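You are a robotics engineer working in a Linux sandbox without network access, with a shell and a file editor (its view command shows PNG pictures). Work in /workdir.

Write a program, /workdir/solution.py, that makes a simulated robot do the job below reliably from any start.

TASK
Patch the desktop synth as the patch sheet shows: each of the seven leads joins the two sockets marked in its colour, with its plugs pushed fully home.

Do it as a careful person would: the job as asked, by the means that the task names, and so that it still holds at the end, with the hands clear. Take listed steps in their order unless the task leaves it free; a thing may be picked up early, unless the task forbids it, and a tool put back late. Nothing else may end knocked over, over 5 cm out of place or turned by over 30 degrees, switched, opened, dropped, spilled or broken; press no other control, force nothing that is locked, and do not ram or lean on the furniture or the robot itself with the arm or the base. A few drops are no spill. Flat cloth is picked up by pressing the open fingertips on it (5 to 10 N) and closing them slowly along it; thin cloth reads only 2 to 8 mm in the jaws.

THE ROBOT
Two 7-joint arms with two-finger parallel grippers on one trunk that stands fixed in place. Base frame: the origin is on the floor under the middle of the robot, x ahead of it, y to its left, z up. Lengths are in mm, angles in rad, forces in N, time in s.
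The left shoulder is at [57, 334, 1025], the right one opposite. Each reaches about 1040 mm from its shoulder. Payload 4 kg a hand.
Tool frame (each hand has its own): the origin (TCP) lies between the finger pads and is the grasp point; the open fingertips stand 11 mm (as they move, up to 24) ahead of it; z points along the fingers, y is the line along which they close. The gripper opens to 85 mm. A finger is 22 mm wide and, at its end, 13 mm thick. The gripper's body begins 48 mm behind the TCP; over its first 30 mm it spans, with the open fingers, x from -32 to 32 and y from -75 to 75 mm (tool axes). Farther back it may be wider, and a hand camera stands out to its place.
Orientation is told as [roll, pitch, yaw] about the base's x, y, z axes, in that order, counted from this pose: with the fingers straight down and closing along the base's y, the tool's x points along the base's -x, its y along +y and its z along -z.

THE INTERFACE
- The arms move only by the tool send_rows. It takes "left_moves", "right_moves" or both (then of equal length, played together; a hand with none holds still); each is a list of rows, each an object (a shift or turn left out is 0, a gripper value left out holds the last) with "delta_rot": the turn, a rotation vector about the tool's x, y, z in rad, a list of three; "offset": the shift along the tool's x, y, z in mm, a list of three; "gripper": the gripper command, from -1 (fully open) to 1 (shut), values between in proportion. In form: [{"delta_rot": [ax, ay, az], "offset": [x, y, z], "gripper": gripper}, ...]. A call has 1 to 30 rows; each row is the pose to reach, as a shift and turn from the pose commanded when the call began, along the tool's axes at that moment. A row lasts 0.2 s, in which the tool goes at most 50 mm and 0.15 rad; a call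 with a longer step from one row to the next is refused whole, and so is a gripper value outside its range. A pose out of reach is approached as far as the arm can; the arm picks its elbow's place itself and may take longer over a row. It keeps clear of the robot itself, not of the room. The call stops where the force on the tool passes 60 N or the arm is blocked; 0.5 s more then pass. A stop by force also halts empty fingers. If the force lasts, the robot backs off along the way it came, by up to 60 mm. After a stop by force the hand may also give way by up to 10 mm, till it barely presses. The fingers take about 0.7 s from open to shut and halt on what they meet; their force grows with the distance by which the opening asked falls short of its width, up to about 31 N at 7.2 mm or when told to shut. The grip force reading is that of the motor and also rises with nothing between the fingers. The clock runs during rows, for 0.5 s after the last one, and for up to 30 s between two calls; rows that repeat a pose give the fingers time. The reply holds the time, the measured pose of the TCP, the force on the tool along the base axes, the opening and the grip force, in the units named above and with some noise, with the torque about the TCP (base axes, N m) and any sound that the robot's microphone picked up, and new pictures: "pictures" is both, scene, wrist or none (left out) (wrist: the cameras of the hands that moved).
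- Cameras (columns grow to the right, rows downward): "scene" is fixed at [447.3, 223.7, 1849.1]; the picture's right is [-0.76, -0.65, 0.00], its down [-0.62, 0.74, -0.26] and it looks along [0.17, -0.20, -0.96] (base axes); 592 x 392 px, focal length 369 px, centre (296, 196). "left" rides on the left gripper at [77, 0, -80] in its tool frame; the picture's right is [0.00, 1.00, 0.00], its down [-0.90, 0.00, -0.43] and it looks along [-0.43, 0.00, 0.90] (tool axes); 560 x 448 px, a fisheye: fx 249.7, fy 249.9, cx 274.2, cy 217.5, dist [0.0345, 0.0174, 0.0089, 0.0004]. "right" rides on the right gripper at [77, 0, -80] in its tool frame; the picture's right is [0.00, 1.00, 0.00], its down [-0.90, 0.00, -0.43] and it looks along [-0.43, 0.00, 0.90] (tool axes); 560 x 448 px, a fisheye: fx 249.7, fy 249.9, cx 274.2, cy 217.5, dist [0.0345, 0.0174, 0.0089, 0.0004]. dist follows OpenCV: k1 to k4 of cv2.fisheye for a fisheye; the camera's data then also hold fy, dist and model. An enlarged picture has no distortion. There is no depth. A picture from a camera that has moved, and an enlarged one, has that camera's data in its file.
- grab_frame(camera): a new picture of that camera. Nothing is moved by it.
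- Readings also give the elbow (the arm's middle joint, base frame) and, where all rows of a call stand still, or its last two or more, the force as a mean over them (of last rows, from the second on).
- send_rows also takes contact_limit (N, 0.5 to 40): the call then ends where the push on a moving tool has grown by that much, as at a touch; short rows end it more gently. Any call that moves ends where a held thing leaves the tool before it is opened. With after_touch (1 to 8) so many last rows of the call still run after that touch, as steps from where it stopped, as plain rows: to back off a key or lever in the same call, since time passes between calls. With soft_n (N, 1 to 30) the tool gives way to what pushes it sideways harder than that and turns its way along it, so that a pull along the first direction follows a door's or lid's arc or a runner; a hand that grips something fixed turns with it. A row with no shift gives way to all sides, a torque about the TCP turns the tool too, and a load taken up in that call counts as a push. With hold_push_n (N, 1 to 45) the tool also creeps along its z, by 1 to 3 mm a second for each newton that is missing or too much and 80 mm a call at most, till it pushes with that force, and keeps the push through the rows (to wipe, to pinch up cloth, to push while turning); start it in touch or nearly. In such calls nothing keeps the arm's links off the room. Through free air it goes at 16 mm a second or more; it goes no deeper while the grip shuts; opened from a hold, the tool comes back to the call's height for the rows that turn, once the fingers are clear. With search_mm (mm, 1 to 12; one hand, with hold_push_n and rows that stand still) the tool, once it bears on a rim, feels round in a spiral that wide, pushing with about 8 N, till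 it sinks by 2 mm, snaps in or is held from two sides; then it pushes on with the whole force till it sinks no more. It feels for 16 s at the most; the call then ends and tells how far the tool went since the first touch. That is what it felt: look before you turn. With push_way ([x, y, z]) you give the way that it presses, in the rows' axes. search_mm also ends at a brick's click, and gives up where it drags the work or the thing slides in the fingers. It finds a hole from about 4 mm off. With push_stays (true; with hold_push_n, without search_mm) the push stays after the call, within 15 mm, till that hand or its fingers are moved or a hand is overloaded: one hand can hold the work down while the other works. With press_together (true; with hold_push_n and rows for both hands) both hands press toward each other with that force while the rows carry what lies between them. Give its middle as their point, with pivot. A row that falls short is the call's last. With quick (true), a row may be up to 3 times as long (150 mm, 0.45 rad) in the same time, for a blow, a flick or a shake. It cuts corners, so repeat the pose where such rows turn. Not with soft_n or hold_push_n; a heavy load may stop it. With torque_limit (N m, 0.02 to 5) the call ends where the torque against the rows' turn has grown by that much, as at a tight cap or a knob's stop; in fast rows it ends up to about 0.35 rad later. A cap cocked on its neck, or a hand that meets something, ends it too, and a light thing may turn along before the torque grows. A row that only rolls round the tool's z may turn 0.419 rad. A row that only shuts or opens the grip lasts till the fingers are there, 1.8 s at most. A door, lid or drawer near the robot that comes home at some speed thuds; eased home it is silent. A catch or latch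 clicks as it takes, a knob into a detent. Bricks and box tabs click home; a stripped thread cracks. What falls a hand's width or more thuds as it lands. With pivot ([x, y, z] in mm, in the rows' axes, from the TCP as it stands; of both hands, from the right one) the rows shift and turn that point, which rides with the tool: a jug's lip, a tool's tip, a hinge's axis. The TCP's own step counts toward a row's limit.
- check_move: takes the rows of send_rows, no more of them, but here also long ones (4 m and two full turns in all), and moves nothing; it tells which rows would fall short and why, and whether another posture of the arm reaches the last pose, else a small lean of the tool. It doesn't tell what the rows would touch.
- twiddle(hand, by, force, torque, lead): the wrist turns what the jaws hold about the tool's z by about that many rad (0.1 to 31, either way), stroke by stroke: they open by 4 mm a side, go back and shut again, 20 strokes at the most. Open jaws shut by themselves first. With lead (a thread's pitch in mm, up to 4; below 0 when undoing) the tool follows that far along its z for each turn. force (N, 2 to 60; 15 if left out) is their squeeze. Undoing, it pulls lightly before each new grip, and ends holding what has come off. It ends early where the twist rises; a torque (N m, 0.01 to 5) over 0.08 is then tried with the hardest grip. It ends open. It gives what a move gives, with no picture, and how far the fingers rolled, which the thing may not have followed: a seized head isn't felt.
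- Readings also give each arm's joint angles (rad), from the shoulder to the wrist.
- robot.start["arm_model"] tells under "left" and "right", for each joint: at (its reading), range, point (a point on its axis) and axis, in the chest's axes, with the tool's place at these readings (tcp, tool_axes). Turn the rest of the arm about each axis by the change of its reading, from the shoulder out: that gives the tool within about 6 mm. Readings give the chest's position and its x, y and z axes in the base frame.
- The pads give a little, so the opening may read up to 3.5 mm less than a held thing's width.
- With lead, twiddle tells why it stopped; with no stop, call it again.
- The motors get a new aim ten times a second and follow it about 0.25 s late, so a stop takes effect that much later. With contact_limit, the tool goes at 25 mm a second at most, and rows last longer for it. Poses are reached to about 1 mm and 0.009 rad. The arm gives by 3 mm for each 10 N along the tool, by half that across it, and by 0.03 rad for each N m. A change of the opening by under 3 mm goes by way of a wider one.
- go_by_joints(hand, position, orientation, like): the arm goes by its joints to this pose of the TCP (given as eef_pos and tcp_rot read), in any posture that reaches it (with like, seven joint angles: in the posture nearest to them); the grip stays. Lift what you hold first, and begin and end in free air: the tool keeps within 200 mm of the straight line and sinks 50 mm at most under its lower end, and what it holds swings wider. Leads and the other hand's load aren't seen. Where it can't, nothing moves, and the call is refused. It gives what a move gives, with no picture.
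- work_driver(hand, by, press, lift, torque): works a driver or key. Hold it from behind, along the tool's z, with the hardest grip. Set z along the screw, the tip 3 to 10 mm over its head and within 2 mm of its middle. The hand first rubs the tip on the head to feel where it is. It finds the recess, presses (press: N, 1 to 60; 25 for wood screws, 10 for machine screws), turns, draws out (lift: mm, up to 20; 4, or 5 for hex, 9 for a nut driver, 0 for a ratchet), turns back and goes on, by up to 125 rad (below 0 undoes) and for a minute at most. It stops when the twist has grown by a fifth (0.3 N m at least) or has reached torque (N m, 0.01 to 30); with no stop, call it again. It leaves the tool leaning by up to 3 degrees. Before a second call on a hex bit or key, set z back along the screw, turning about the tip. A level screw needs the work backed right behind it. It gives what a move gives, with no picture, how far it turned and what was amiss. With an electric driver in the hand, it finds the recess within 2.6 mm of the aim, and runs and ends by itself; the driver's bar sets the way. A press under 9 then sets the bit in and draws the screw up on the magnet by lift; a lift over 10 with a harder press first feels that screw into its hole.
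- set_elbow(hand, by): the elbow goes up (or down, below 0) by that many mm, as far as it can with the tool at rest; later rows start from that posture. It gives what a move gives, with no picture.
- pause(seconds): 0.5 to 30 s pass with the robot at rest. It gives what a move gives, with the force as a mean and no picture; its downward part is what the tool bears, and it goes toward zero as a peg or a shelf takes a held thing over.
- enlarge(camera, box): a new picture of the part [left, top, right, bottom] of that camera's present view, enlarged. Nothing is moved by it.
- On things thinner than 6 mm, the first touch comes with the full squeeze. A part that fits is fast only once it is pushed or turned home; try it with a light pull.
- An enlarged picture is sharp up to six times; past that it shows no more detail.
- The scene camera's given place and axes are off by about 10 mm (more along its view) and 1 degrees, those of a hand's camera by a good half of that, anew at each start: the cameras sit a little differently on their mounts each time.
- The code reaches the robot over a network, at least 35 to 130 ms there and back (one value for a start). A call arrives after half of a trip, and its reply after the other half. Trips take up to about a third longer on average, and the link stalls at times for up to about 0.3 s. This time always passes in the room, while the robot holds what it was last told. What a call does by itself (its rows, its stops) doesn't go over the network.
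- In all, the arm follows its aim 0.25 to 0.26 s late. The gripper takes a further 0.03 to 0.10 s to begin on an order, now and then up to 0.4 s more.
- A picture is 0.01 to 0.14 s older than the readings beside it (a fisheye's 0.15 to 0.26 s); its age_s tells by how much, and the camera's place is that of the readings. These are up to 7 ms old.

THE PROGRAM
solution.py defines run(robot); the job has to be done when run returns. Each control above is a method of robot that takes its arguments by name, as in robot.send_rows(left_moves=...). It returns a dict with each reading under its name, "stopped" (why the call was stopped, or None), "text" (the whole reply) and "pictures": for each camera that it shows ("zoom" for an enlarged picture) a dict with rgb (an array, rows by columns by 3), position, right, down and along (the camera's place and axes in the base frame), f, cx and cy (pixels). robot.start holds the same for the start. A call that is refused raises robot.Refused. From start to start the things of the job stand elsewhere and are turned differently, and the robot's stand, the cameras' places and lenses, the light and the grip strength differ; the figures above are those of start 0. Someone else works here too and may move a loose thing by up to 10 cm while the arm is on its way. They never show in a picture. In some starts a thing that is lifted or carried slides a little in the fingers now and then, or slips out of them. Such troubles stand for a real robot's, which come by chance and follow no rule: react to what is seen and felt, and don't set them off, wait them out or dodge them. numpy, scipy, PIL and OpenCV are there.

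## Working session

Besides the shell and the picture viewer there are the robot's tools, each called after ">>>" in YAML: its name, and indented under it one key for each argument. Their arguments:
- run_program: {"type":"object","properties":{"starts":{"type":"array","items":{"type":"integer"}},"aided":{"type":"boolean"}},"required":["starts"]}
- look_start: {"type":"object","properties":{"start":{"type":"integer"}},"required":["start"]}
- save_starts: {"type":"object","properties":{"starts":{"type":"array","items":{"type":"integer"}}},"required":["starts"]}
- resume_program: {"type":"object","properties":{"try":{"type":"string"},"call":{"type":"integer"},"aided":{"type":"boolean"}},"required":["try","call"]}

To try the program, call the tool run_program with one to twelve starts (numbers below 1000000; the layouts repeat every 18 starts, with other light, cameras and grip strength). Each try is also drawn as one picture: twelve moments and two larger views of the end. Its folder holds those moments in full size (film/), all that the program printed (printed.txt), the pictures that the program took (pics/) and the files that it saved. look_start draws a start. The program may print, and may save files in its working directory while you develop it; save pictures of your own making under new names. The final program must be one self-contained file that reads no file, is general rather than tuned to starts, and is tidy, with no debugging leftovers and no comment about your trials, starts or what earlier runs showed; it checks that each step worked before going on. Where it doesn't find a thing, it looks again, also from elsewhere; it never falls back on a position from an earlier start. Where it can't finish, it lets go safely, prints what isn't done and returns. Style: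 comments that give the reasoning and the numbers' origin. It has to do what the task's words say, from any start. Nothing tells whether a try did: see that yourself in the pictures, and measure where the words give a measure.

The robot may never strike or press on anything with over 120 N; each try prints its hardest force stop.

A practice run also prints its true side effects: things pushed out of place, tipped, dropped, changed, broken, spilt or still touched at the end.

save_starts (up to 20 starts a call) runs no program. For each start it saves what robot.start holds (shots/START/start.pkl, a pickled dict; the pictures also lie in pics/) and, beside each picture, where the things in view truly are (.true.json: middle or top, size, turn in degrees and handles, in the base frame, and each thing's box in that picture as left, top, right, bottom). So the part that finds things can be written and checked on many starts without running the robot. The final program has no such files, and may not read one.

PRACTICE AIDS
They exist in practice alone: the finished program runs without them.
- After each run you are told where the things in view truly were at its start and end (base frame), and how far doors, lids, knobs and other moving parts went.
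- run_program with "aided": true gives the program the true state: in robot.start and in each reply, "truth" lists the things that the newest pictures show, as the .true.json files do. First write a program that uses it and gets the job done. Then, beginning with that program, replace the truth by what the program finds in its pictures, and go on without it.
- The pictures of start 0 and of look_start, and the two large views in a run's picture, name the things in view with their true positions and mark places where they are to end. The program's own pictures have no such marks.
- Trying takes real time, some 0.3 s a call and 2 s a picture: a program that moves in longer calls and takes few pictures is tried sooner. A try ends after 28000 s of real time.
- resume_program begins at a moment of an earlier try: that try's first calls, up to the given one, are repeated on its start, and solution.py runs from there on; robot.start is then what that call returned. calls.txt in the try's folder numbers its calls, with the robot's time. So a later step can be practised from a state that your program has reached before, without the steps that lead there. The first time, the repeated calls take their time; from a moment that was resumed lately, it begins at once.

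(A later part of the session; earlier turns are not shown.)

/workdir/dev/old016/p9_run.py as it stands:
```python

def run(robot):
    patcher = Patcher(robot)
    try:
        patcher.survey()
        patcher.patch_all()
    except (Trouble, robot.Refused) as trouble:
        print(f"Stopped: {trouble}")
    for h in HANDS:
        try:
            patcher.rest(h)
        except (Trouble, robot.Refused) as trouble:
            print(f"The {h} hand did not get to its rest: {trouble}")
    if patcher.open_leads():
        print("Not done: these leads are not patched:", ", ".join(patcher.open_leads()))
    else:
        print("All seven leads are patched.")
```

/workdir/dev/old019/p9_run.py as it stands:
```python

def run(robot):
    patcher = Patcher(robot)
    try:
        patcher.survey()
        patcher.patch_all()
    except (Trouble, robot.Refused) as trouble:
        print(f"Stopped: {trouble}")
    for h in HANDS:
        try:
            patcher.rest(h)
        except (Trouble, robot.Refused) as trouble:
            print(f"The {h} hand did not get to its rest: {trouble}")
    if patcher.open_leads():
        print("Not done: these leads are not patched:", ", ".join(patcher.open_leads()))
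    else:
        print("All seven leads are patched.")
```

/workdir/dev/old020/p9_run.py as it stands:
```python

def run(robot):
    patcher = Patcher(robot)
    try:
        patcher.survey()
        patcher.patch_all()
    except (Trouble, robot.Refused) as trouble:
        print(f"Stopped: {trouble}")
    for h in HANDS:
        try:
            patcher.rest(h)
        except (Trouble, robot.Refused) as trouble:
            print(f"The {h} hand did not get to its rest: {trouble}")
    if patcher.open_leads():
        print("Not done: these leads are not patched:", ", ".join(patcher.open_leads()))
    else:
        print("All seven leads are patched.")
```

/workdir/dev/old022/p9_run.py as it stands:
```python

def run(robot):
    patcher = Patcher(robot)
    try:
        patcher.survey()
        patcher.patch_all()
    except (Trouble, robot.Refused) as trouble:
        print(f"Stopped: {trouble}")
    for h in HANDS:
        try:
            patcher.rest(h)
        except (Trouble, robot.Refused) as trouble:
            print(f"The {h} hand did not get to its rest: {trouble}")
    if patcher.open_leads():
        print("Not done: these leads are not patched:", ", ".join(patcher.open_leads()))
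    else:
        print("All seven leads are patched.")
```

```bash
cd /workdir; cat dev/p7_hand.py
```

```text
# --------------------------------------------------------------------------- taking leads

# The closed pads reach from 14 mm behind the TCP to 23.5 mm ahead of it and are 22 mm wide.
PAD_CORNER = np.array([11.0, 0.0, 23.5])
PAD_AT = np.array([0.0, 0.0, 15.0])        # where an upright plug's axis crosses the pads
PAD_ON = -28.0                             # that place on the plug: the fingertips end 15 mm above the socket
PICK_HEIGHT = 25.0                         # TCP over the desk: the fingertips stay 1.5 mm clear of it
BARREL_WIDTHS = (12.0, 15.3)               # readings with nothing but a barrel in the jaws
EMPTY = 1.0                                # jaws that read less hold nothing: a cable reads 2.6 mm or more
SHUT_TIME = 0.8                            # s that jaws take to shut once their plug has slipped out
HANG_HEIGHT = 170.0                        # shoulder of a dangling plug over the desk: the fingers that
#                                            take it stay above the loops of the leads that are plugged in
HANG_HEADING = {"left": -75.0, "right": 75.0}     # a hand that dangles a lead points its tail across the desk
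CARRY_HEIGHT = 110.0                       # shoulder over the sockets: the pin passes over the other plugs
LANE = -103.0                              # the free strip in front of the synth, from the grid's middle
# Looks for a dangling plug, as (mm above its usual place, the TCP's place from there: back, aside and up,
# mm searched around it). A cable that is twisted into a loop hangs shorter.
LOOKOUTS = ((0, 55, 125, 175, 55), (90, 55, 125, 175, 65), (0, 85, 115, 190, 75),
            (140, 70, 135, 150, 65), (0, 70, 105, 120, 90), (70, 85, 115, 190, 75))


class Handler(Survey):
    """Plugs lie with their pins toward the robot, and no grasp on the desk holds them so that they can
    be stood upright over the synth. So one hand lifts a lead, the other takes the plug that dangles,
    and the first lets go and takes its own plug anew as it dangles."""

    def __init__(self, robot):
        super().__init__(robot)
        self.held = {}                     # hand: its plug in the tool frame; score 0 marks a doubtful hold
        self.tried = []                    # places where a grasp on the desk has been tried

    # ---- what the hands hold

    def has_barrel(self, h):
        return BARREL_WIDTHS[0] < self.opening(h) < BARREL_WIDTHS[1]

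    def close_on(self, h, plug):
        self.grip(h, 0)
        if not self.has_barrel(h):
            raise Trouble(f"the {h} jaws closed to {self.opening(h)} mm, not on a barrel")
        p, R = self.poses[h]
        local = plug.moved(R.T, -R.T @ p)
        self.held[h] = Plug(local.at * [1, 0, 1], local.way * [1, 0, 1], 1.0)     # the pads centre it

    def let_go(self, h, opening):
        self.grip(h, opening)
        self.held.pop(h, None)

    def check_holds(self, colour):
        """The opening tells whether a plug has slid on to its thin end or out of the jaws."""
        for h in list(self.held):
            if not EMPTY < self.opening(h) < 25:
                log('LOST', h)
                self.lying[colour] = [Plug(np.r_[self.poses[h][0][:2], self.room.desk], UP)]
                del self.held[h]
            elif not self.has_barrel(h):
                self.held[h].score = 0.0

    def pitch(self, h):
        """Degrees between the fingers and the held plug; 90 or -90 as picked from the desk."""
        return np.degrees(np.arctan2(*self.held[h].way[[0, 2]]))

    def well_held(self, h):
        """At a usable angle, with 10 mm of barrel between the pads and the fingertips behind the collar."""
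        if h not in self.held or not self.held[h].score:
            return False
        plug = self.held[h]
        gripped = np.all(abs(plug.point(np.arange(BARREL, COLLAR))) < PAD_CORNER + [0, 5, 0], 1).sum()
        return 24 < self.pitch(h) < 54 and gripped >= 10 and (PAD_CORNER - plug.at) @ plug.way < COLLAR

    def plug_in_hand(self, h):
        p, R = self.poses[h]
        return self.held[h].moved(R, p)

    def holding(self, h, at, heading, tilt=0.0):
        """The pose that puts the held plug's shoulder at `at`, upright or with its tail tilted ahead."""
        R = tool_axes(self.pitch(h) - tilt, heading)
        return at - R @ self.held[h].at, R

    def in_lane(self, y, height):
        x0, y0, _, yaw = self.room.synth
        return np.array([x0 + LANE - np.clip(y - y0, -190, 190) * np.tan(yaw), y, self.room.desk + height])

    def back_off(self, h, distance):
        p, R = self.poses[h]
        self.shift(h, p - distance * R[:, 2], speed=70)

    # ---- picking a lead up

    def tries_near(self, plug, reach):
        return sum(np.linalg.norm((place - plug.point(MIDDLE))[:2]) < reach for place in self.tried)

    def landing(self, view, plug, tries):
        """(cost, opening, TCP on coming down, TCP of the grasp) that sets the fingers, 22 by 13 mm at their
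        ends, beside a plug with the least of other things under or between them. If another plug lies against
        it, or after failed `tries`, they come down beyond its end and plough their way in; but never toward
        the robot, where they could push the lead off the desk."""
        aside, taken = np.cross(UP, plug.way), sum(colour_map(view, colour) for colour in COLOURS)
        s, t = np.meshgrid(np.arange(-12, 12.5), np.arange(-32, 32.5))
        spots, under = {}, {}              # under a finger a cable counts 2, a barrel 8, the pale floor nothing
        for along in (0, 5, -5, 10, 65, -45):
            spots[along] = np.r_[plug.point(MIDDLE + along)[:2], self.room.desk + PICK_HEIGHT]
            places = plug.point(MIDDLE + along + s) + t[..., None] * aside - 2 * UP
            under[along] = view.sample(taken, places) * (places[..., 0] > self.room.front + 45) / 40
        ends = [along for along in (65, -45)
                if self.room.distance(spots[along] + 15 * UP) > 38 and np.sign(along) * plug.way[0] < 0.3]
        options = []
        for along, left, right in itertools.product((0, 5, -5, 10), (18, 14, 11), (18, 14, 11)):
            swept = (abs(t) > 9) & (t < left + 14.5) & (t > -right - 14.5)     # left, right: from the axis to each pad
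            crowd, off = under[along][swept].sum(), (left - right) / 2 * aside
            for entry in [along] + ends:
                cost = crowd + 2 * tries if entry == along else 2.5 + 0.15 * crowd + under[entry][swept].sum()
                cost += abs(along) / 100 + ((18 - left) ** 2 + (18 - right) ** 2) / 400
                options.append((cost, left + right, spots[entry] + off, spots[along] + off))
        return min(options, key=lambda option: option[0])

    def pick_axes(self, plug, roll):
        return tool_axes(0, np.degrees(np.arctan2(-plug.way[1], -plug.way[0])), roll)

    def best_grasp(self, view, plugs):
        options = []
        for plug, h, roll in itertools.product(plugs, HANDS, (0, 180)):
            (crowding, _, _, p), R = self.landing(view, plug, 0), self.pick_axes(plug, roll)
            cost, q = self.posture(h, p + 120 * UP, R, other=(), stay=0.01)
            if cost < UNFIT:
                low = self.arms[h].track(q[None], p, R)[-1]
                twist = 1 + plug.way @ level(np.radians(HANG_HEADING[h]))      # the turn that is still to come
                parts = (cost, self.burden(h, low, (), hand_gap=-12)[0], crowding,
                         3 * (1 - plug.score), roll / 400, 0.3 * twist ** 2,
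                         max(0, -SIDE[h] * (p[1] - self.room.synth[1])) / 150,
                         3 * self.tries_near(plug, 10))
                log('   grasp', P3(p), h, roll, P3(parts, 2))
                options.append((sum(parts), len(options), h, plug, p, roll, q))
        if not options or min(options)[0] >= UNFIT:
            raise Trouble("no plug of the lead can be grasped where it lies")
        return min(options)[2:]

    def see_lying(self, colour):
        """A fresh look at a lead on the desk; if it is not where it was last seen, the desk is searched."""
        y0 = self.room.synth[1]
        spots = [("right", 600, y0 - 100), ("left", 600, y0 + 130), ("left", 670, y0 + 380),
                 ("right", 670, max(y0 - 350, self.room.walls[0] + 190)), ("left", 700, y0 + 620)]
        last = self.lying[colour][0].at[1] if self.lying.get(colour) else y0
        spots.sort(key=lambda spot: abs(spot[2] - last))
        for spot in [None] + spots:
            if spot:
                self.lying[colour] = []
                self.scan(*spot, [colour])
            if self.lying.get(colour):
                middle = np.mean([plug.point(-30) for plug in self.lying[colour]], axis=0)
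                h = "left" if middle[1] > y0 - 20 else "right"
                self.rest(OTHER[h])
                self.open_wide(h)
                aim = np.maximum(middle, [-np.inf, self.room.walls[0] + 130, -np.inf])     # room for the wrist
                if self.view_from(h, aim, 300, (5, 15), (20, 35, 50), above=0.25):
                    view = self.look(h, corners(middle, 115, 115, 0))
                    self.lying[colour] = self.plugs_on_desk(view, colour)
                    if self.lying[colour]:
                        return view
        raise Trouble(f"the {colour} lead was not found")

    def see_again(self, view, colour, chosen):
        """The chosen plug in a close-up. Only its direction is searched, so it is found even across another."""
        middle, ways = chosen.point(MIDDLE), [way for way in LEVEL_WAYS if way @ chosen.way > 0.93]
        for plug in find_plugs(view, colour, middle, UP, ways, lambda at: np.linalg.norm(at - middle, axis=1) < 15):
            if plug.score > 0.5 and np.linalg.norm(plug.point(MIDDLE) - middle) < 13:
                return plug
        raise Trouble(f"the {colour} plug is no longer where it was")

    def pick(self, colour):
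        """Take one plug from the desk, from straight above, and lift it."""
        view = self.see_lying(colour)
        h, chosen, p, roll, q = self.best_grasp(view, self.lying[colour])
        tries = self.tries_near(chosen, 40)
        self.tried.append(chosen.point(MIDDLE))
        self.rest(OTHER[h])
        self.grip(h, 40)
        self.jump(h, p + 120 * UP, self.pick_axes(chosen, roll), q)
        self.wait(SETTLE_TIME)
        view = self.look(h, corners(chosen.point(-15), 75, 75, 0))
        plug = self.see_again(view, colour, chosen)
        (_, opening, entry, p), R = self.landing(view, plug, tries), self.pick_axes(plug, roll)
        log('  landing', opening, P3(entry - plug.point(MIDDLE)), P3(p - plug.point(MIDDLE)), round(float(_), 2))
        self.grip(h, opening)
        self.place(h, entry + 22 * UP, R)
        try:
            self.shift(h, entry, R, contact_limit=8)
            if self.poses[h][0][2] > p[2] + 5:
                raise Trouble(f"the {h} fingers met something beside the {colour} plug")
            if np.linalg.norm(p - entry) > 0:
                self.shift(h, p, R, contact_limit=6)
            self.close_on(h, plug)
        except Trouble:
            self.grip(h, 48)
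            self.thread({h: (self.poses[h][0] + 120 * UP, R)})
            raise
        self.thread({h: (p + 120 * UP, R)})

    # ---- from hand to hand

    def lean_pose(self, h, p, lean, heading):
        """A pose with the held plug's tail toward the heading, whichever way round it was picked."""
        return p, tool_axes(lean, heading, 180 * (self.pitch(h) < 0))

    # The cable leaves the held plug's tail and droops. How far out and how far down
    # the free plug then hangs was measured in pictures.

    def lift_pose(self, h, y):
        """A pose, with the wrist clear of the wall, in which the lead hangs just free of the desk at y."""
        heading = HANG_HEADING[h]
        return self.lean_pose(h, self.in_lane(y, 350) - 78 * level(np.radians(heading)), 10, heading)

    def hang_pose(self, h):
        """The pose from which the free plug dangles over the lane, in front of the robot's middle."""
        heading = HANG_HEADING[h]
        spot = self.in_lane(0, HANG_HEIGHT) - 89 * level(np.radians(heading))
        if abs(self.pitch(h)) > 65:
            return self.lean_pose(h, spot + 250 * UP, 30, heading)
        return self.holding(h, spot + 195 * UP, heading, tilt=25)

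    def over_synth(self, h):
        x, y, _ = self.room.to_synth(self.plug_in_hand(h).at)
        return x > SYNTH_BOX[0] - 10 and abs(y) < SYNTH_BOX[2] + 10

    def swing_to(self, h, p, R):
        """Straight, if the elbow allows it: that keeps a hanging lead the calmest."""
        if self.swivel_for(h, (p, R)) < 12:
            self.travel({h: (p, R)}, speed=100)
        else:
            self.jump(h, p, R)

    def bring_to_lane(self, h):
        """Raise the lead till it hangs free before it is carried along the desk."""
        here, R = self.poses[h]
        stop = np.clip(here[1] - SIDE[h] * 40, self.room.walls[0] + 240, 520)
        if self.over_synth(h):
            self.thread({h: (np.r_[here[:2] - 70 * R[:2, 2], self.room.desk + 340], R)})
            self.thread({h: self.hang_pose(h)})
            return
        if SIDE[h] * stop > 40 and here[2] < self.room.desk + 180:
            self.swing_to(h, *self.lift_pose(h, stop))
        self.swing_to(h, *self.hang_pose(h))

    def fit_hanging(self, view, plug, plane):
        """One picture hardly tells the lean toward the camera, so the `plane` in which a picture
        from the side showed the plug is used too."""
        fit = fit_plug(view, plug, lambda at, way: (way - plug.way)[:2] / 0.2)
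        if plane is None:
            return fit
        start = unit(np.cross(plane, across(view.at, fit.at, fit.way)[0]))
        start *= -np.sign(start[2])
        return fit_plug(view, fit.pointed(start), lambda at, way: np.r_[(way - start)[:2] / 0.1, way @ plane / 0.008])

    def see_hanging(self, h, colour, guess, margin, plane=None):
        """The dangling plug and the line of sight to it. A kink in its cable may tilt it by 45 degrees."""
        if self.opening(OTHER[h]) < EMPTY:
            raise Trouble(f"the lead has slipped out of the {OTHER[h]} hand")
        view = self.look(h, guess.box(margin))
        origin, held = guess.point(MIDDLE), self.plug_in_hand(OTHER[h]).point(MIDDLE)
        normal = unit((origin - view.at) * [1, 1, 0])

        def allowed(places, reach=2.2 * margin + 20):
            return ((np.linalg.norm(places - origin, axis=-1) < reach)
                    & (np.linalg.norm(np.cross(unit(places - view.at), held - view.at), axis=-1) > 25))

        fits, ranks = [], []
        for tilt in (0, 30, -30):
            down = turn(np.radians(tilt) * np.cross(normal, UP)) @ -UP
            ways = [turn(angle * normal) @ down for angle in np.radians(np.arange(-36, 37, 12))]
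            found = find_plugs(view, colour, origin, normal, ways, allowed, np.linspace(-1, 1, 7) * 1.3 * margin)[:3]
            if guess.score and not tilt:   # where the colour is drowned by the background, the edges still show
                found.append(Plug(guess.at, guess.way, 0.55))
            for plug in found:
                fit = self.fit_hanging(view, plug, plane)
                log('   cand', tilt, P3(fit.point(PAD_ON)), P3(fit.way), round(float(plug.score), 2), round(float(fit.score), 2))
                if plug.score + fit.score > 1.15 and allowed(fit.point(MIDDLE), 1.5 * margin + 25):
                    match = pattern_scores(view, colour, fit.point([MIDDLE]), fit.way[None])[0]
                    fits.append(fit)
                    ranks.append(fit.score + 0.5 * match - abs(tilt) / 400)
            if max(ranks, default=0) > 1.1:
                break
        if max(ranks, default=0) < 0.9:
            return None, None
        fit = fits[np.argmax(ranks)]
        log('  hanging', h, P3(fit.point(PAD_ON)), P3(fit.way), round(float(fit.score), 2), round(float(max(ranks)), 2), truth(self, colour))
        return fit, unit(fit.point(PAD_ON) - view.at)

    def watch_hanging(self, h, colour, lean, attempt):
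        """Watch from above and from the outer side, with the wood behind the plug, till it hangs still."""
        higher, back, aside, above, margin = LOOKOUTS[attempt % len(LOOKOUTS)]
        guess = Plug(self.in_lane(0, HANG_HEIGHT + higher), -UP)
        heading = self.heading(h, guess.at, 22)
        self.jump(h, guess.point(PAD_ON) + turn(np.radians(heading) * UP) @ [-back, SIDE[h] * aside, above],
                  tool_axes(lean, heading))
        last = None
        for pause in (1.0, 0.7, 1.2, 1.7, 2.2, 2.7, 3.2):
            self.wait(pause)
            plug, sight = self.see_hanging(h, colour, last or guess, 30 if last else margin)
            if not plug and not last:
                return None, None
            if plug and last:
                plane = unit(np.cross(sight, plug.way))
                if abs((plug.point([TIP, RELIEF]) - last.point([TIP, RELIEF])) @ plane).max() < 1.5:
                    return plug, plane
            last = plug
        raise Trouble(f"the dangling {colour} plug does not keep still")

    def see_settled(self, h, colour, plug, plane, tolerance):
        """The dangling plug, once it is where it was expected or has come to rest elsewhere."""
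        last = plug
        for pause in (0, 1.3, 1.7, 2.1, 2.5, 2.9):
            if pause:
                self.wait(pause)
            seen, sight = self.see_hanging(h, colour, last, 25, plane)
            if seen:                       # its distance is too rough a measure to tell whether it swings
                if (np.linalg.norm(seen.point(PAD_ON) - plug.point(PAD_ON)) < tolerance
                        or pause and np.linalg.norm(np.cross(seen.point(PAD_ON) - last.point(PAD_ON), sight)) < 1.7):
                    return seen, sight
                last = seen
            elif pause and last is plug:
                return None, None
        raise Trouble(f"the dangling {colour} plug does not keep still")

    def grasp_axes(self, plug, lean, heading):
        """The cable keeps some of its bend. Where that bows toward the hand, the pin points ahead,
        and the hand has to lean farther or its body would push the cable away."""
        ahead = level(np.radians(heading))
        bow = np.degrees(np.arcsin(np.clip(plug.way @ ahead, -0.2, 0.2)))
        slant = np.arcsin(plug.way @ np.cross(UP, ahead))      # the pads set it straight from up to 0.15 rad
        roll = turn((slant - np.clip(slant, -0.15, 0.15)) * ahead)
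        return roll @ tool_axes(min(lean + max(0.4 * bow, 0), 48) + bow, heading)

    def grasp_heading(self, h, plug, lean, preferred):
        """A plug that hangs far askew is taken from a side from which it is seen to lean sideways."""
        options = []
        for rank, inward in enumerate((preferred, 38, 8, 54, -8, 70)):
            heading = self.heading(h, self.in_lane(0, 0), inward)
            R = self.grasp_axes(plug, lean, heading)
            cost = self.posture(h, plug.point(PAD_ON) - R @ PAD_AT, R)[0]
            log('   heading', inward, round(float(plug.way @ level(np.radians(heading))), 2), round(cost, 1)) if abs(plug.way[2]) < 0.94 or not rank else 0
            bow = abs(plug.way @ level(np.radians(heading)))
            options.append((max(bow, 0.35) + 0.02 * rank + 0.004 * cost, heading))
        return min(options)[1]

    def draw_near(self, h, plug, lean, heading):
        p = plug.point(PAD_ON) - 90 * level(np.radians(heading)) + 95 * UP
        if np.linalg.norm(p - self.poses[h][0]) > 15:
            self.travel({h: (p, tool_axes(lean, heading))}, opening=56)

    def take(self, h, colour, lean, inward, plug, plane):
        """Grasp the dangling plug with leaning fingers, the camera below them. They come in along
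        their own line, so that they do not brush the cable."""
        self.draw_near(h, plug, lean, self.heading(h, self.in_lane(0, 0), min(inward, 22)))
        seen, sight = self.see_settled(h, colour, plug, plane, 7)
        # This picture and the one from the side give the distance five times better than the plug's
        # size in it does, unless the line of sight grazes the plane.
        miss = (plug.point(PAD_ON) - seen.point(PAD_ON)) @ plane if seen else np.inf
        if abs(miss) > 8:
            raise Trouble(f"two pictures of the dangling {colour} plug disagree")
        log('  stereo', round(miss, 1), round(sight @ plane, 2))
        plug = seen.moved(np.eye(3), miss * (sight @ plane) / ((sight @ plane) ** 2 + 0.2 ** 2) * sight)
        heading = self.grasp_heading(h, plug, lean, inward)
        self.draw_near(h, plug, lean, heading)
        ahead = level(np.radians(heading))
        plane = unit(np.cross(plug.way, np.cross(UP, ahead)))
        for more in (0, 5, 10):
            R = self.grasp_axes(plug, lean + more, heading)
            self.travel({h: (plug.point(PAD_ON) - R @ PAD_AT, R)}, speed=70)
            # From between the fingers the plug looks about 2 mm farther off than it is.
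            expected = plug.moved(np.eye(3), 2 * ahead)
            seen, _ = self.see_settled(h, colour, expected, plane, 3.5)
            moved = seen.point(PAD_ON) - expected.point(PAD_ON) if seen else np.zeros(3)
            log('  moved', P3(moved @ turn(np.radians(heading) * UP)), 'bow', round(float(plug.way @ ahead), 2))
            if abs(moved[2]) > max(4.5, abs(moved @ ahead)):   # it has slid in the other hand
                plug = plug.moved(np.eye(3), moved[2] * UP)
            elif abs(moved @ ahead) < 7:
                return self.close_on(h, plug.moved(np.eye(3), moved * (np.linalg.norm(moved) > 3.5)))
            else:
                self.back_off(h, 30)
        raise Trouble(f"the dangling {colour} plug moves away from the {h} hand")

    def take_dangling(self, colour, leans, attempt):
        (holder,) = self.held
        h = OTHER[holder]
        if np.linalg.norm(self.poses[holder][0] - self.hang_pose(holder)[0]) > 30:
            self.rest(h)
            self.bring_to_lane(holder)
        self.open_wide(h)
        for k in range(len(LOOKOUTS)):
            plug, plane = self.watch_hanging(h, colour, leans[h], attempt + k)
            if plug:
                break
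        else:
            self.check_holds(colour)
            self.put_down(colour)
            raise Trouble(f"no {colour} plug was seen dangling")
        try:
            self.take(h, colour, leans[h], (22, 38, 8)[attempt % 3], plug, plane)
            self.straighten(h)
        except Trouble:
            self.let_go(h, 56)
            self.back_off(h, 70)
            raise
        if not self.well_held(h):          # it is kept: each further hand-over turns the lead by a quarter
            raise Trouble(f"the {colour} plug hung too far askew to be held well")

    def straighten(self, h):
        """A plug that hung high is drawn down to its usual place: that undoes a loop in its cable."""
        way = self.in_lane(0, HANG_HEIGHT + 10) - self.plug_in_hand(h).at
        goal = self.poses[h][0] + way
        for limit in (6, 10, 14):          # a weak grip slides from 20 N on
            if way[2] > -35 or not self.shift(h, goal, contact_limit=limit)["stopped"]:
                break
            log('STRETCH', limit, P3(self.poses[h][0] - goal))
            self.shift(h, self.poses[h][0] - 15 * unit(way))

    def carry(self, y, height=30):
        """Both hands, each with a plug, side by side over the lane."""
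        goals = {h: self.holding(h, self.in_lane(y + SIDE[h] * 62, PANEL_HEIGHT + CARRY_HEIGHT + height),
                                 self.heading(h, self.in_lane(y, 0), 22)) for h in HANDS}
        (self.thread if any(map(self.over_synth, HANDS)) else self.travel)(goals)

    def release_to_dangle(self, hands):
        """Of these hands the one with the worst hold lets go. It first brings its plug to where that will hang
        from the other hand, so that it swings little; but jaws that hold only the cable leave no length for that."""
        h = max(hands, key=lambda h: (not self.has_barrel(h), abs(self.pitch(h))))
        keeper = OTHER[h]
        if any(map(self.over_synth, HANDS)):
            self.carry(np.mean([self.poses[k][0][1] for k in HANDS]), 100)
        if all(map(self.has_barrel, HANDS)):
            heading = self.heading(h, self.in_lane(0, 0), 25)
            p, R = self.lean_pose(h, self.in_lane(0, HANG_HEIGHT + 45) - 15 * level(np.radians(heading)), 35, heading)
            goals = {h: (p - 18 * R[:, 2], R), keeper: self.hang_pose(keeper)}
        else:
            p, R = self.poses[keeper]
            goals = {keeper: (np.r_[p[:2], max(p[2], self.room.desk + 290)], R)}
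        for k in goals:
            self.swivel_for(k, goals[k])
        if self.glide(goals, contact_limit=8)["stopped"]:
            self.wait(SHUT_TIME)
        if self.opening(keeper) < EMPTY:
            raise Trouble(f"the lead has slipped out of the {keeper} hand")
        self.let_go(h, 85)
        self.back_off(h, 60)

    def bring_aside(self, h, colour):
        """Carry a lead to over the desk beside the synth, or in front of it if one plug is in."""
        self.rest(OTHER[h])
        if colour in self.seated.values():
            here, R = self.poses[h]
            self.thread({h: (self.in_lane(here[1], here[2] - self.room.desk), R)})
        else:
            self.bring_to_lane(h)
            p, R = self.lift_pose(h, max(self.room.synth[1] + SIDE[h] * 290, self.room.walls[0] + 240))
            self.swing_to(h, p, R)
            self.travel({h: (np.array([p[0] + 140, p[1], self.room.desk + 100]), R)}, speed=80)

    def put_down(self, colour):
        """Lay down the lead that is in the hands; if they cannot carry it aside, where they are."""
        try:
            if len(self.held) == 2:
                self.release_to_dangle(HANDS)
            for h in self.held:
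                self.bring_aside(h, colour)
        except self.mishaps as trouble:
            print(f"The {colour} lead is put down where it is: {trouble}")
        for h in list(self.held):
            low = np.r_[self.poses[h][0][:2], self.room.desk + PICK_HEIGHT + 3]
            self.shift(h, low, contact_limit=4)
            self.lying[colour] = [Plug(low, UP)]
            self.let_go(h, 40)
            self.shift(h, self.poses[h][0] - 120 * self.poses[h][1][:, 2], contact_limit=6)
```

```bash
cd /workdir; ls runs/024_start1008 runs/024_start1008/film | head -40; cat runs/024_start12019/printed.txt; cat runs/024_start11008/printed.txt; cat dev/p9_run.py dev/p0_head.py
```

```text
runs/024_start1008:
calls.txt
film
film.png
pics
printed.txt
solution.py

runs/024_start1008/film:
00_0s.png
01_49s.png
02_95s.png
03_144s.png
04_201s.png
05_315s.png
06_440s.png
07_689s.png
08_808s.png
09_946s.png
10_1169s.png
11_1352s.png
yellow lead: the right fingers met something beside the yellow plug
white lead: the right jaws closed to 0.0 mm, not on a barrel
white lead: stopped in row 3 (left hand): the force on the tool changed by as much as was asked; the commanded pose now lies on the row's line, as far along as the tool got
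white lead: stopped in row 10 (left hand): the force on the tool changed by as much as was asked; the commanded pose now lies on the row's line, as far along as the tool got
white lead: stopped in row 11 (left hand): the force on the tool changed by as much as was asked; the commanded pose now lies on the row's line, as far along as the tool got
white lead: stopped in row 12 (left hand): the force on the tool changed by as much as was asked; the commanded pose now lies on the row's line, as far along as the tool got
white lead: stopped in row 11 (left hand): the force on the tool changed by as much as was asked; the commanded pose now lies on the row's line, as far along as the tool got
white lead: stopped in row 23 (left hand): the arm was blocked; the commanded pose is now the measured one
white lead: stopped in row 23 (left hand): the arm was blocked; the commanded pose is now the measured one
white lead: stopped in row 22 (left hand): the arm was blocked; the commanded pose is now the measured one
The white lead is put down where it is: stopped in row 11 (left hand): the force on the tool changed by as much as was asked; the commanded pose now lies on the row's line, as far along as the tool got
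white lead: the white lead was not found
white lead: the white lead was not found
white lead: the white lead was not found
white lead: the white lead was not found
white lead: the white lead was not found
white lead: the white lead was not found
white lead: the white lead was not found
white lead: the white lead was not found
white lead: the white lead was not found
white lead: the white lead was not found
white lead: the white lead was not found
white lead: the white lead was not found
white lead: the white lead was not found
white lead: the white lead was not found
white lead: the white lead was not found
white lead: the white lead was not found
white lead: the white lead was not found
white lead: the white lead was not found
Not done: these leads are not patched: white
yellow lead: the yellow plug did not go into its socket
All seven leads are patched.

def run(robot):
    patcher = Patcher(robot)
    try:
        patcher.survey()
        patcher.patch_all()
    except patcher.mishaps as trouble:
        print(f"Stopped: {trouble}")
    for h in HANDS:
        try:
            patcher.rest(h)
        except patcher.mishaps as trouble:
            print(f"The {h} hand did not get to its rest: {trouble}")
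    if patcher.open_leads():
        print("Not done: these leads are not patched:", ", ".join(patcher.open_leads()))
    else:
        print("All seven leads are patched.")
"""Patch the desktop synth as its patch sheet shows.

1. Survey: find the sockets, calibrate both hand cameras on them, read the sheet, note the leads.
2. For each lead: one hand lifts it, the other takes the plug that dangles, and the first takes its
   own plug anew, so that both plugs are held upright. Each pin is set in by light touches and
   pushed till the plug is heard to snap home.
3. Look at all plugs, and put right those that stand proud or have come out.

Every step checks what it saw and felt, and raises Trouble if that is amiss. The next step is then
chosen from the lead's present state. Lengths are in mm and forces in N; leans and headings of a hand
are in degrees, other angles in rad. Poses are (place, axes) in the base frame.
"""
```

```bash
cd /workdir; python -c "
from PIL import Image
im=Image.open('runs/024_start1008/film.png'); print(im.size)
"; for d in runs/024_*; do echo $d $(ls $d/pics | grep -c png) $(ls $d/pics | grep png | tail -4 | tr '\n' ' '); done; cat dev/mont.py; cat dev/pc.py
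```

```text
(1280, 1000)
runs/024_start10017 126 732_zoom.png 750_zoom.png 755_zoom.png 759_zoom.png
runs/024_start1008 130 735_zoom.png 757_zoom.png 781_zoom.png 786_zoom.png
runs/024_start11008 138 794_zoom.png 815_zoom.png 820_zoom.png 824_zoom.png
runs/024_start12019 288 985_zoom.png 989_zoom.png 993_zoom.png 996_zoom.png
runs/024_start2017 127 720_zoom.png 725_zoom.png 730_zoom.png 734_zoom.png
runs/024_start3008 123 687_zoom.png 703_zoom.png 718_zoom.png 724_zoom.png
runs/024_start4017 123 663_zoom.png 685_zoom.png 707_zoom.png 712_zoom.png
runs/024_start5008 122 689_zoom.png 708_zoom.png 713_zoom.png 717_zoom.png
runs/024_start6017 121 676_zoom.png 696_zoom.png 699_zoom.png 705_zoom.png
runs/024_start7008 129 673_zoom.png 695_zoom.png 715_zoom.png 718_zoom.png
runs/024_start8017 122 678_zoom.png 701_zoom.png 704_zoom.png 709_zoom.png
runs/024_start9008 128 713_zoom.png 735_zoom.png 740_zoom.png 744_zoom.png
import sys,cv2,numpy as np
# mont.py out cols scale files...
out,cols,sc=sys.argv[1],int(sys.argv[2]),float(sys.argv[3])
ims=[]
for f in sys.argv[4:]:
    i=cv2.imread(f); i=cv2.resize(i,None,fx=sc,fy=sc,interpolation=cv2.INTER_AREA if sc<1 else cv2.INTER_CUBIC)
    i=np.clip(255*(i/255.)**0.8,0,255).astype(np.uint8)
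    cv2.putText(i,f.split('/')[-1][:-4],(3,14),0,0.5,(0,255,255),1); ims.append(i)
H=max(i.shape[0] for i in ims); W=max(i.shape[1] for i in ims)
rows=(len(ims)+cols-1)//cols
o=np.zeros((rows*H,cols*W,3),np.uint8)
for k,i in enumerate(ims): o[k//cols*H:k//cols*H+i.shape[0],k%cols*W:k%cols*W+i.shape[1]]=i
cv2.imwrite(out,o)
# pictures of a final-build run between two times: call, time, file, camera TCP
import sys,glob,re,json,os
sys.path.insert(0,'/workdir/dev'); import numpy as np
d,a,b=sys.argv[1],float(sys.argv[2]),float(sys.argv[3])
L=[l.split() for l in open(d+'/calls.txt') if re.search('enlarge|grab_frame',l)]
F=[f for f in sorted(glob.glob(d+'/pics/*.png'),key=lambda f:int(f.split('/')[-1].split('_')[0])) if '/000_' not in f]
for l,f in zip(L,F):
    if a<=float(l[1])<=b:
        j=json.load(open(f[:-4]+'.json')); print('#'+l[0],l[1],f.split('/')[-1],np.round(j['position']).astype(int).tolist())
```

```bash
cd /workdir; cat dev/p5_move.py
```

```text
# --------------------------------------------------------------------------- moving

UNFIT = 100.0                              # the cost of a posture that touches something
SETTLE_TIME = 0.5                          # s: the arm follows 0.25 s late, and a picture may be as old
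# Ways round a cable, as (share of the straight way, shift from there); the first is no detour.
DETOURS = ((0, [0, 0, 0]), (0, [0, 0, 25]), (0.4, [0, 25, 15]), (0.4, [0, -25, 15]))


def grip_command(opening):
    return float(np.clip(1 - 2 * opening / 85.0, -1, 1))


class Body:
    """The robot's two arms and cameras, addressed by poses in the base frame."""

    def __init__(self, robot):
        self.robot = robot
        self.mishaps = (Trouble, robot.Refused, ValueError)    # the last: a fit to a picture that shows nothing
        self.state = dict(robot.start)
        chest = np.array(robot.start["chest position"])
        self.arms = {h: Arm(robot.start["arm_model"][h], chest) for h in HANDS}
        self.mounts = {h: Mount() for h in HANDS}
        self.lenses = {h: robot.start["pictures"][h] for h in HANDS}
        self.poses = {}
        self.room = Room()
        self.heard = {"snap": 0, "pop": 0}     # a plug snaps as it comes home and pops as it is drawn
        self.note(robot.start)

    def note(self, reply):
        self.state.update(reply)
        for sound in self.heard:
            self.heard[sound] += (reply.get("heard") or "").count(sound)
        for h in HANDS:
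            if h + "_eef_pos" in reply:
                R = Rotation.from_euler("xyz", reply[h + "_tcp_rot"]).as_matrix() @ TOOL_ZERO
                self.poses[h] = np.array(reply[h + "_eef_pos"], float), R
        return reply

    def joints(self, h):
        return np.array(self.state[h + "_joint angles"])

    def opening(self, h):
        return self.state[h + "_width"]

    def force(self, h):
        return np.array(self.state[h + "_wrist_force"])

    def wait(self, seconds):
        self.note(self.robot.pause(seconds=seconds))

    # ---- pictures

    def frame(self, h):
        return View(self.robot.grab_frame(camera=h)["pictures"][h], self.mounts[h])

    def look(self, h, points):
        """An enlarged picture from this hand that covers the points."""
        p, R = self.poses[h]
        axes = R @ CAMERA_AXES
        lens = dict(self.lenses[h], position=p + R @ CAMERA_AT,
                    right=axes[:, 0], down=axes[:, 1], along=axes[:, 2])
        uv, size = View(lens, self.mounts[h]).project(points), np.array(lens["rgb"].shape[1::-1])
        low = np.clip(uv.min(0) - 3, 0, size - 40)
        high = np.clip(uv.max(0) + 3, low + 40, size)
        reply = self.robot.enlarge(camera=h, box=[int(k) for k in (*low, *high)])
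        view = View(reply["pictures"]["zoom"], self.mounts[h])
        self.poses[h] = view.tool_pose()   # later and finer than the reading after the move
        return view

    # ---- postures

    def clearance(self, h, q, other=None, hand_gap=0):
        """For rows of joint angles: the least gap to the room and to the other arm."""
        balls = self.arms[h].balls(q)
        other = self.joints(OTHER[h]) if other is None else other
        gaps = self.room.distance(balls) - RADII
        gaps[:, :len(HAND_BALLS)] -= hand_gap
        gaps = gaps.min(1)
        if len(other):
            others = self.arms[OTHER[h]].balls(other)[0]
            apart = np.linalg.norm(balls[:, :, None] - others, axis=-1) - RADII[:, None] - RADII
            gaps = np.minimum(gaps, apart.min((1, 2)) - 15)
        return gaps

    def burden(self, h, q, other=None, hand_gap=0):
        """How bad rows of joint angles are: strained, near the room or the other arm, or in them."""
        gap = self.clearance(h, q, other, hand_gap)
        links = self.arms[h].balls(q)[:, len(HAND_BALLS) + 1:]
        arm_gap = (self.room.distance(links) - ARM_RADII[1:]).min(1)
        return (self.arms[h].strain(q) + np.maximum(0, 1 - gap / 30) ** 2
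                + 2 * np.maximum(0, 1 - arm_gap / 80) ** 2 + UNFIT * (gap < 0))

    def posture(self, h, p, R, near=None, other=None, stay=0.03, any_roll=False):
        """(cost, joint angles) of the best posture for a pose; the cost is UNFIT or more if none is clear.
        `other`: the other arm's joints to keep clear of; () leaves that arm out."""
        q = self.arms[h].postures(np.asarray(p, float), R)
        # With the camera toward the robot the wrist is rolled half a turn, one way or the other. Each
        # hand keeps to the way that lets it turn inward, so that it never unwinds with a lead in it.
        q = q[(q[:, 4] + q[:, 6] < 1) | any_roll]
        if not len(q):
            return 2 * UNFIT, None
        near = self.joints(h) if near is None else near
        cost = self.burden(h, q, other) + stay * np.sum((q - near) ** 2, 1)
        return cost.min(), q[cost.argmin()]

    def heading(self, h, p, inward):
        """A heading (degrees) that many degrees inward of the line from the shoulder to p."""
        reach = np.asarray(p) - self.arms[h].shoulder
        return np.degrees(np.arctan2(reach[1], reach[0])) - SIDE[h] * inward

    def path_gap(self, h, a, b):
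        """Clearance on the way between two postures, not counting what the ends lack already."""
        q = a + np.linspace(0, 1, 25)[:, None] * (b - a)
        gap = self.clearance(h, q)
        tcp = self.arms[h].forward(q)[2]
        line = tcp[0] + np.linspace(0, 1, 25)[:, None] * (tcp[-1] - tcp[0])
        stray = np.linalg.norm(tcp - line, axis=1).max() - 150
        sag = min(tcp[0, 2], tcp[-1, 2]) - 30 - tcp[:, 2].min()
        return min(gap.min() - min(gap[0] - 3, gap[-1] - 3, 15), -stray, -sag)

    def by_joints(self, h, p, R, q, splits=2):
        """A wide swing that is refused in one go is made in parts."""
        angles = Rotation.from_matrix(R @ TOOL_ZERO).as_euler("xyz")
        try:
            reply = self.robot.go_by_joints(hand=h, position=p.tolist(), orientation=angles.tolist(),
                                            like=q.tolist())
        except self.robot.Refused as refusal:
            if not splits:
                raise Trouble(f"the {h} hand cannot go to {p.round()}: {refusal}")
            halfway = (self.joints(h) + q) / 2
            _, _, (middle,), (axes,) = self.arms[h].forward(halfway)
            self.by_joints(h, middle, axes, halfway, splits - 1)
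            return self.by_joints(h, p, R, q, splits - 1)
        if self.note(reply)["stopped"]:
            raise Trouble(reply["stopped"])

    def jump(self, h, p, R, q=None):
        """Go through free air by the joints, by way of a higher pose if the direct way is not clear."""
        p, now = np.asarray(p, float), self.joints(h)
        if q is None:
            cost, q = self.posture(h, p, R)
            if cost >= UNFIT:
                raise Trouble(f"the {h} hand has no clear posture at {p.round()}")
        if self.path_gap(h, now, q) < 0:
            ways = []
            _, _, _, (halfway,) = self.arms[h].forward((now + q) / 2)
            middle = (self.poses[h][0] + p) / 2
            for shift in itertools.product((0, -80, -160), (0, -80, 80), (0, 60, 140)):
                for axes in (halfway, R, self.poses[h][1]):
                    cost, via = self.posture(h, middle + shift, axes, (now + q) / 2, stay=0.3, any_roll=True)
                    if cost < UNFIT and min(self.path_gap(h, now, via), self.path_gap(h, via, q)) >= 0:
                        ways.append((abs(via - now).max() + abs(q - via).max() + cost, len(ways),
                                     (middle + shift, axes, via)))
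            if not ways:
                raise Trouble(f"the {h} hand finds no clear way to {p.round()}")
            self.by_joints(h, *min(ways)[2])
        self.by_joints(h, p, R, q)

    def swivel_for(self, h, *poses):
        """Before straight moves to these poses, set the elbow so that it cannot drift into trouble on the way."""
        arm, now = self.arms[h], self.joints(h)
        here = arm.postures(*self.poses[h])
        here = np.vstack([now, here[abs(here - now).max(1) < 1.6]])
        paths = here[None]
        for p, R in poses:
            paths = np.concatenate([paths, arm.track(paths[-1], np.asarray(p, float), R)])
        costs = self.burden(h, paths.reshape(-1, 7), ()).reshape(paths.shape[:2])
        costs = costs[1:].max(0) + costs[-1] + self.burden(h, here) + 0.15 * np.sum((here - now) ** 2, 1)
        log('   swivel', h, round(costs[0], 1), round(costs.min(), 1)) if costs[0] > 2 else 0
        for k in np.argsort(costs)[:4]:
            if costs[k] > costs[0] - 1.0:
                break
            between = arm.forward(np.linspace(now, here[k], 9))[2]
            if np.linalg.norm(between - np.linspace(between[0], between[-1], 9), axis=1).max() < 18:
                self.by_joints(h, *self.poses[h], here[k])
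                return costs[k]
        return costs[0]

    # ---- straight moves

    def glide(self, goals, speed=120.0, opening=None, **options):
        """Move hands in straight lines to {hand: (p, R)}, easing in and out so that a hanging
        plug swings little. `speed` is the mean speed in mm/s. Returns the last reply."""
        starts, spans, seconds = {}, {}, 0.2
        for h, (p, R) in goals.items():
            starts[h] = p0, R0 = self.poses[h]
            spans[h] = np.asarray(p, float) - p0, rotvec(R @ R0.T)
            seconds = max(seconds, np.linalg.norm(spans[h][0]) / min(speed, 150),
                          np.linalg.norm(spans[h][1]) / 0.45)
        count = int(np.ceil(seconds / 0.2))
        shares = (1 - np.cos(np.pi * np.arange(1, count + 1) / count)) / 2
        for chunk in np.array_split(shares, int(np.ceil(count / 30))):
            moves = {}
            for h, (shift, spin) in spans.items():
                (p0, R0), (p, R) = starts[h], self.poses[h]
                moves[h + "_moves"] = [{"offset": ((p0 + k * shift - p) @ R).tolist(),
                                        "delta_rot": rotvec(R.T @ turn(k * spin) @ R0).tolist()}
                                       for k in chunk]
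                if opening is not None:
                    for row in moves[h + "_moves"]:
                        row["gripper"] = grip_command(opening)
            reply = self.note(self.robot.send_rows(**moves, **options))
            if reply["stopped"]:
                break
        return reply

    def travel(self, goals, **options):
        """A longer straight move through free air, which has to arrive."""
        for h in goals:
            self.swivel_for(h, goals[h])
        stopped = self.glide(goals, **options)["stopped"]
        if stopped:
            raise Trouble(stopped)
        for h, (p, _) in goals.items():
            if np.linalg.norm(self.poses[h][0] - p) > 20:
                raise Trouble(f"the {h} hand fell short of {np.round(p)}")

    def shift(self, h, p, R=None, **options):
        return self.glide({h: (p, self.poses[h][1] if R is None else R)}, **options)

    def nudge(self, h, shifts):
        """Rows as shifts from the commanded pose, so that the arm's load is kept."""
        rows = [{"offset": (shift @ self.poses[h][1]).tolist()} for shift in shifts]
        return self.note(self.robot.send_rows(**{h + "_moves": rows}))

    def place(self, h, p, R=None, **options):
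        """A short move with a correction: the first one may end 2 mm off."""
        for _ in range(2):
            stopped = self.shift(h, p, R, speed=60, **options)["stopped"]
            if stopped:
                raise Trouble(stopped)
            if np.linalg.norm((self.poses[h][0] - p)[:2]) < 1.0:
                break

    def thread(self, goals):
        """A slow move among cables. A pull of 15 N would draw a plug or drag the synth, so at a third of
        that the hands go back the way they came and try a detour; last, more slowly and more firmly."""
        starts = {h: self.poses[h] for h in goals}
        for h in goals:
            self.swivel_for(h, goals[h])
        for (limit, speed), (share, bulge) in itertools.product(((5, 120), (9, 15)), DETOURS):
            vias = {h: (p0 + share * (goals[h][0] - p0) + bulge, R0) for h, (p0, R0) in starts.items()}
            for leg in ([vias] if any(bulge) else []) + [goals]:
                stopped = self.glide(leg, speed, contact_limit=limit)["stopped"]
                if stopped:
                    break
            else:
                return
            log('SNAG', stopped[:60])
            if "left the tool" in stopped:
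                break
            self.glide(starts, speed=40)
        raise Trouble(stopped)

    def grip(self, h, opening):
        self.note(self.robot.send_rows(**{h + "_moves": [{"gripper": grip_command(opening)}]}))
        return self.opening(h)

    def open_wide(self, h):
        if self.opening(h) < 80:
            self.grip(h, 85)
```

```bash
cd /workdir; F=""; for s in 1008 2017 3008 4017 5008 6017; do d=runs/024_start$s; f=$(ls $d/pics/*_zoom.png | sort -t/ -k4 -n | tail -1); cp $f v/e_$s.png; F="$F v/e_$s.png"; python -c "
from PIL import Image; print(Image.open('$f').size)"; done; python dev/mont.py v/a.png 2 1.0 $F; python -c "
from PIL import Image; print(Image.open('v/a.png').size)"
```

```text
(560, 560)
(560, 560)
(560, 560)
(560, 560)
(560, 560)
(560, 560)
(1120, 1680)
```

View /workdir/v/a.png

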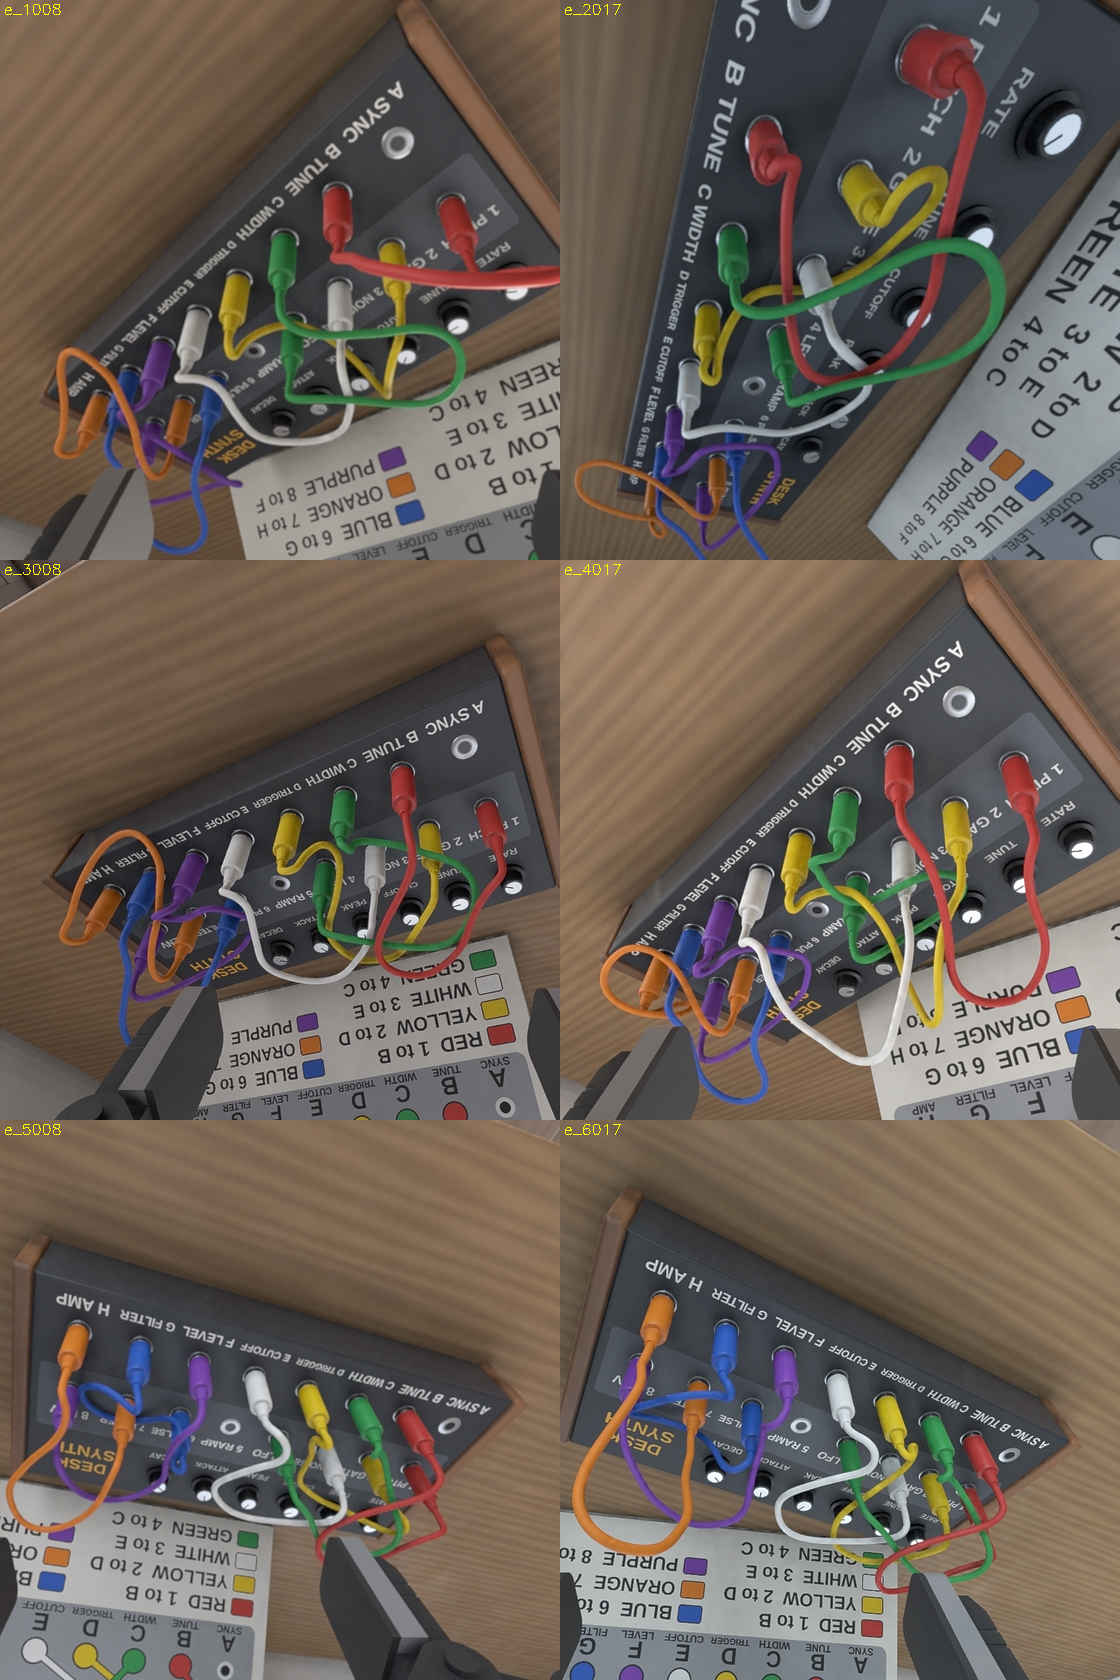

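```bash
cd /workdir; F=""; for s in 7008 8017 9008 10017 11008; do d=runs/024_start$s; f=$(ls $d/pics/*_zoom.png | sort -t/ -k4 -n | tail -1); cp $f v/e_$s.png; F="$F v/e_$s.png"; done; python dev/mont.py v/a.png 3 0.9 $F; ls runs/024_start11008/pics | grep png | head -40 | tr '\n' ' '; sed -n 135,205p runs/024_start11008/calls.txt | cut -c1-110
```

```text
000_left.png 000_right.png 000_scene.png 008_zoom.png 012_zoom.png 013_right.png 016_zoom.png 020_zoom.png 024_zoom.png 029_zoom.png 030_left.png 034_zoom.png 037_zoom.png 041_zoom.png 046_zoom.png 050_right.png 051_zoom.png 055_right.png 056_zoom.png 061_zoom.png 065_zoom.png 070_zoom.png 075_zoom.png 080_zoom.png 092_zoom.png 094_zoom.png 097_zoom.png 099_zoom.png 107_zoom.png 109_zoom.png 112_zoom.png 114_zoom.png 116_zoom.png 119_zoom.png 121_zoom.png 123_zoom.png 129_zoom.png 150_zoom.png 199_zoom.png 205_zoom.png 135 260.5 s send_rows
136 261.3 s send_rows
137 263.0 s send_rows
138 263.8 s send_rows
139 264.8 s send_rows
140 266.5 s send_rows
141 267.2 s send_rows
142 268.0 s send_rows
143 268.7 s send_rows
144 270.6 s send_rows
145 271.3 s send_rows
146 272.1 s send_rows
147 273.9 s send_rows
148 274.7 s send_rows
149 275.6 s send_rows
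150 277.4 s send_rows
151 278.2 s send_rows
152 279.2 s send_rows
153 281.0 s send_rows
154 281.7 s send_rows
155 282.7 s send_rows
156 284.5 s send_rows
157 285.4 s send_rows
158 286.2 s send_rows
159 288.0 s send_rows
160 288.8 s send_rows
161 289.7 s send_rows
162 291.7 s send_rows
163 292.5 s send_rows
164 293.3 s send_rows
165 295.3 s send_rows
166 296.2 s send_rows
167 299.8 s send_rows
168 299.9 s enlarge
169 301.5 s pause
170 305.2 s send_rows
171 306.1 s send_rows
172 309.8 s go_by_joints
173 315.2 s send_rows
174 315.2 s enlarge
175 318.2 s send_rows
176 319.0 s send_rows
177 320.1 s send_rows
178 324.9 s send_rows
179 327.4 s send_rows
180 333.2 s send_rows
181 338.4 s send_rows
182 339.7 s send_rows
183 341.3 s send_rows
184 344.1 s go_by_joints
185 345.6 s pause
186 345.7 s enlarge
187 349.1 s pause
188 349.2 s enlarge
189 354.6 s send_rows
190 354.6 s enlarge
191 357.2 s pause
192 357.3 s enlarge
193 359.1 s send_rows
194 361.5 s send_rows
195 361.5 s enlarge
196 364.1 s pause
197 364.1 s enlarge
198 366.3 s send_rows
199 368.5 s send_rows
200 372.5 s send_rows
201 372.5 s enlarge
202 376.4 s send_rows
203 377.2 s send_rows
204 379.2 s send_rows
205 380.1 s send_rows
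```

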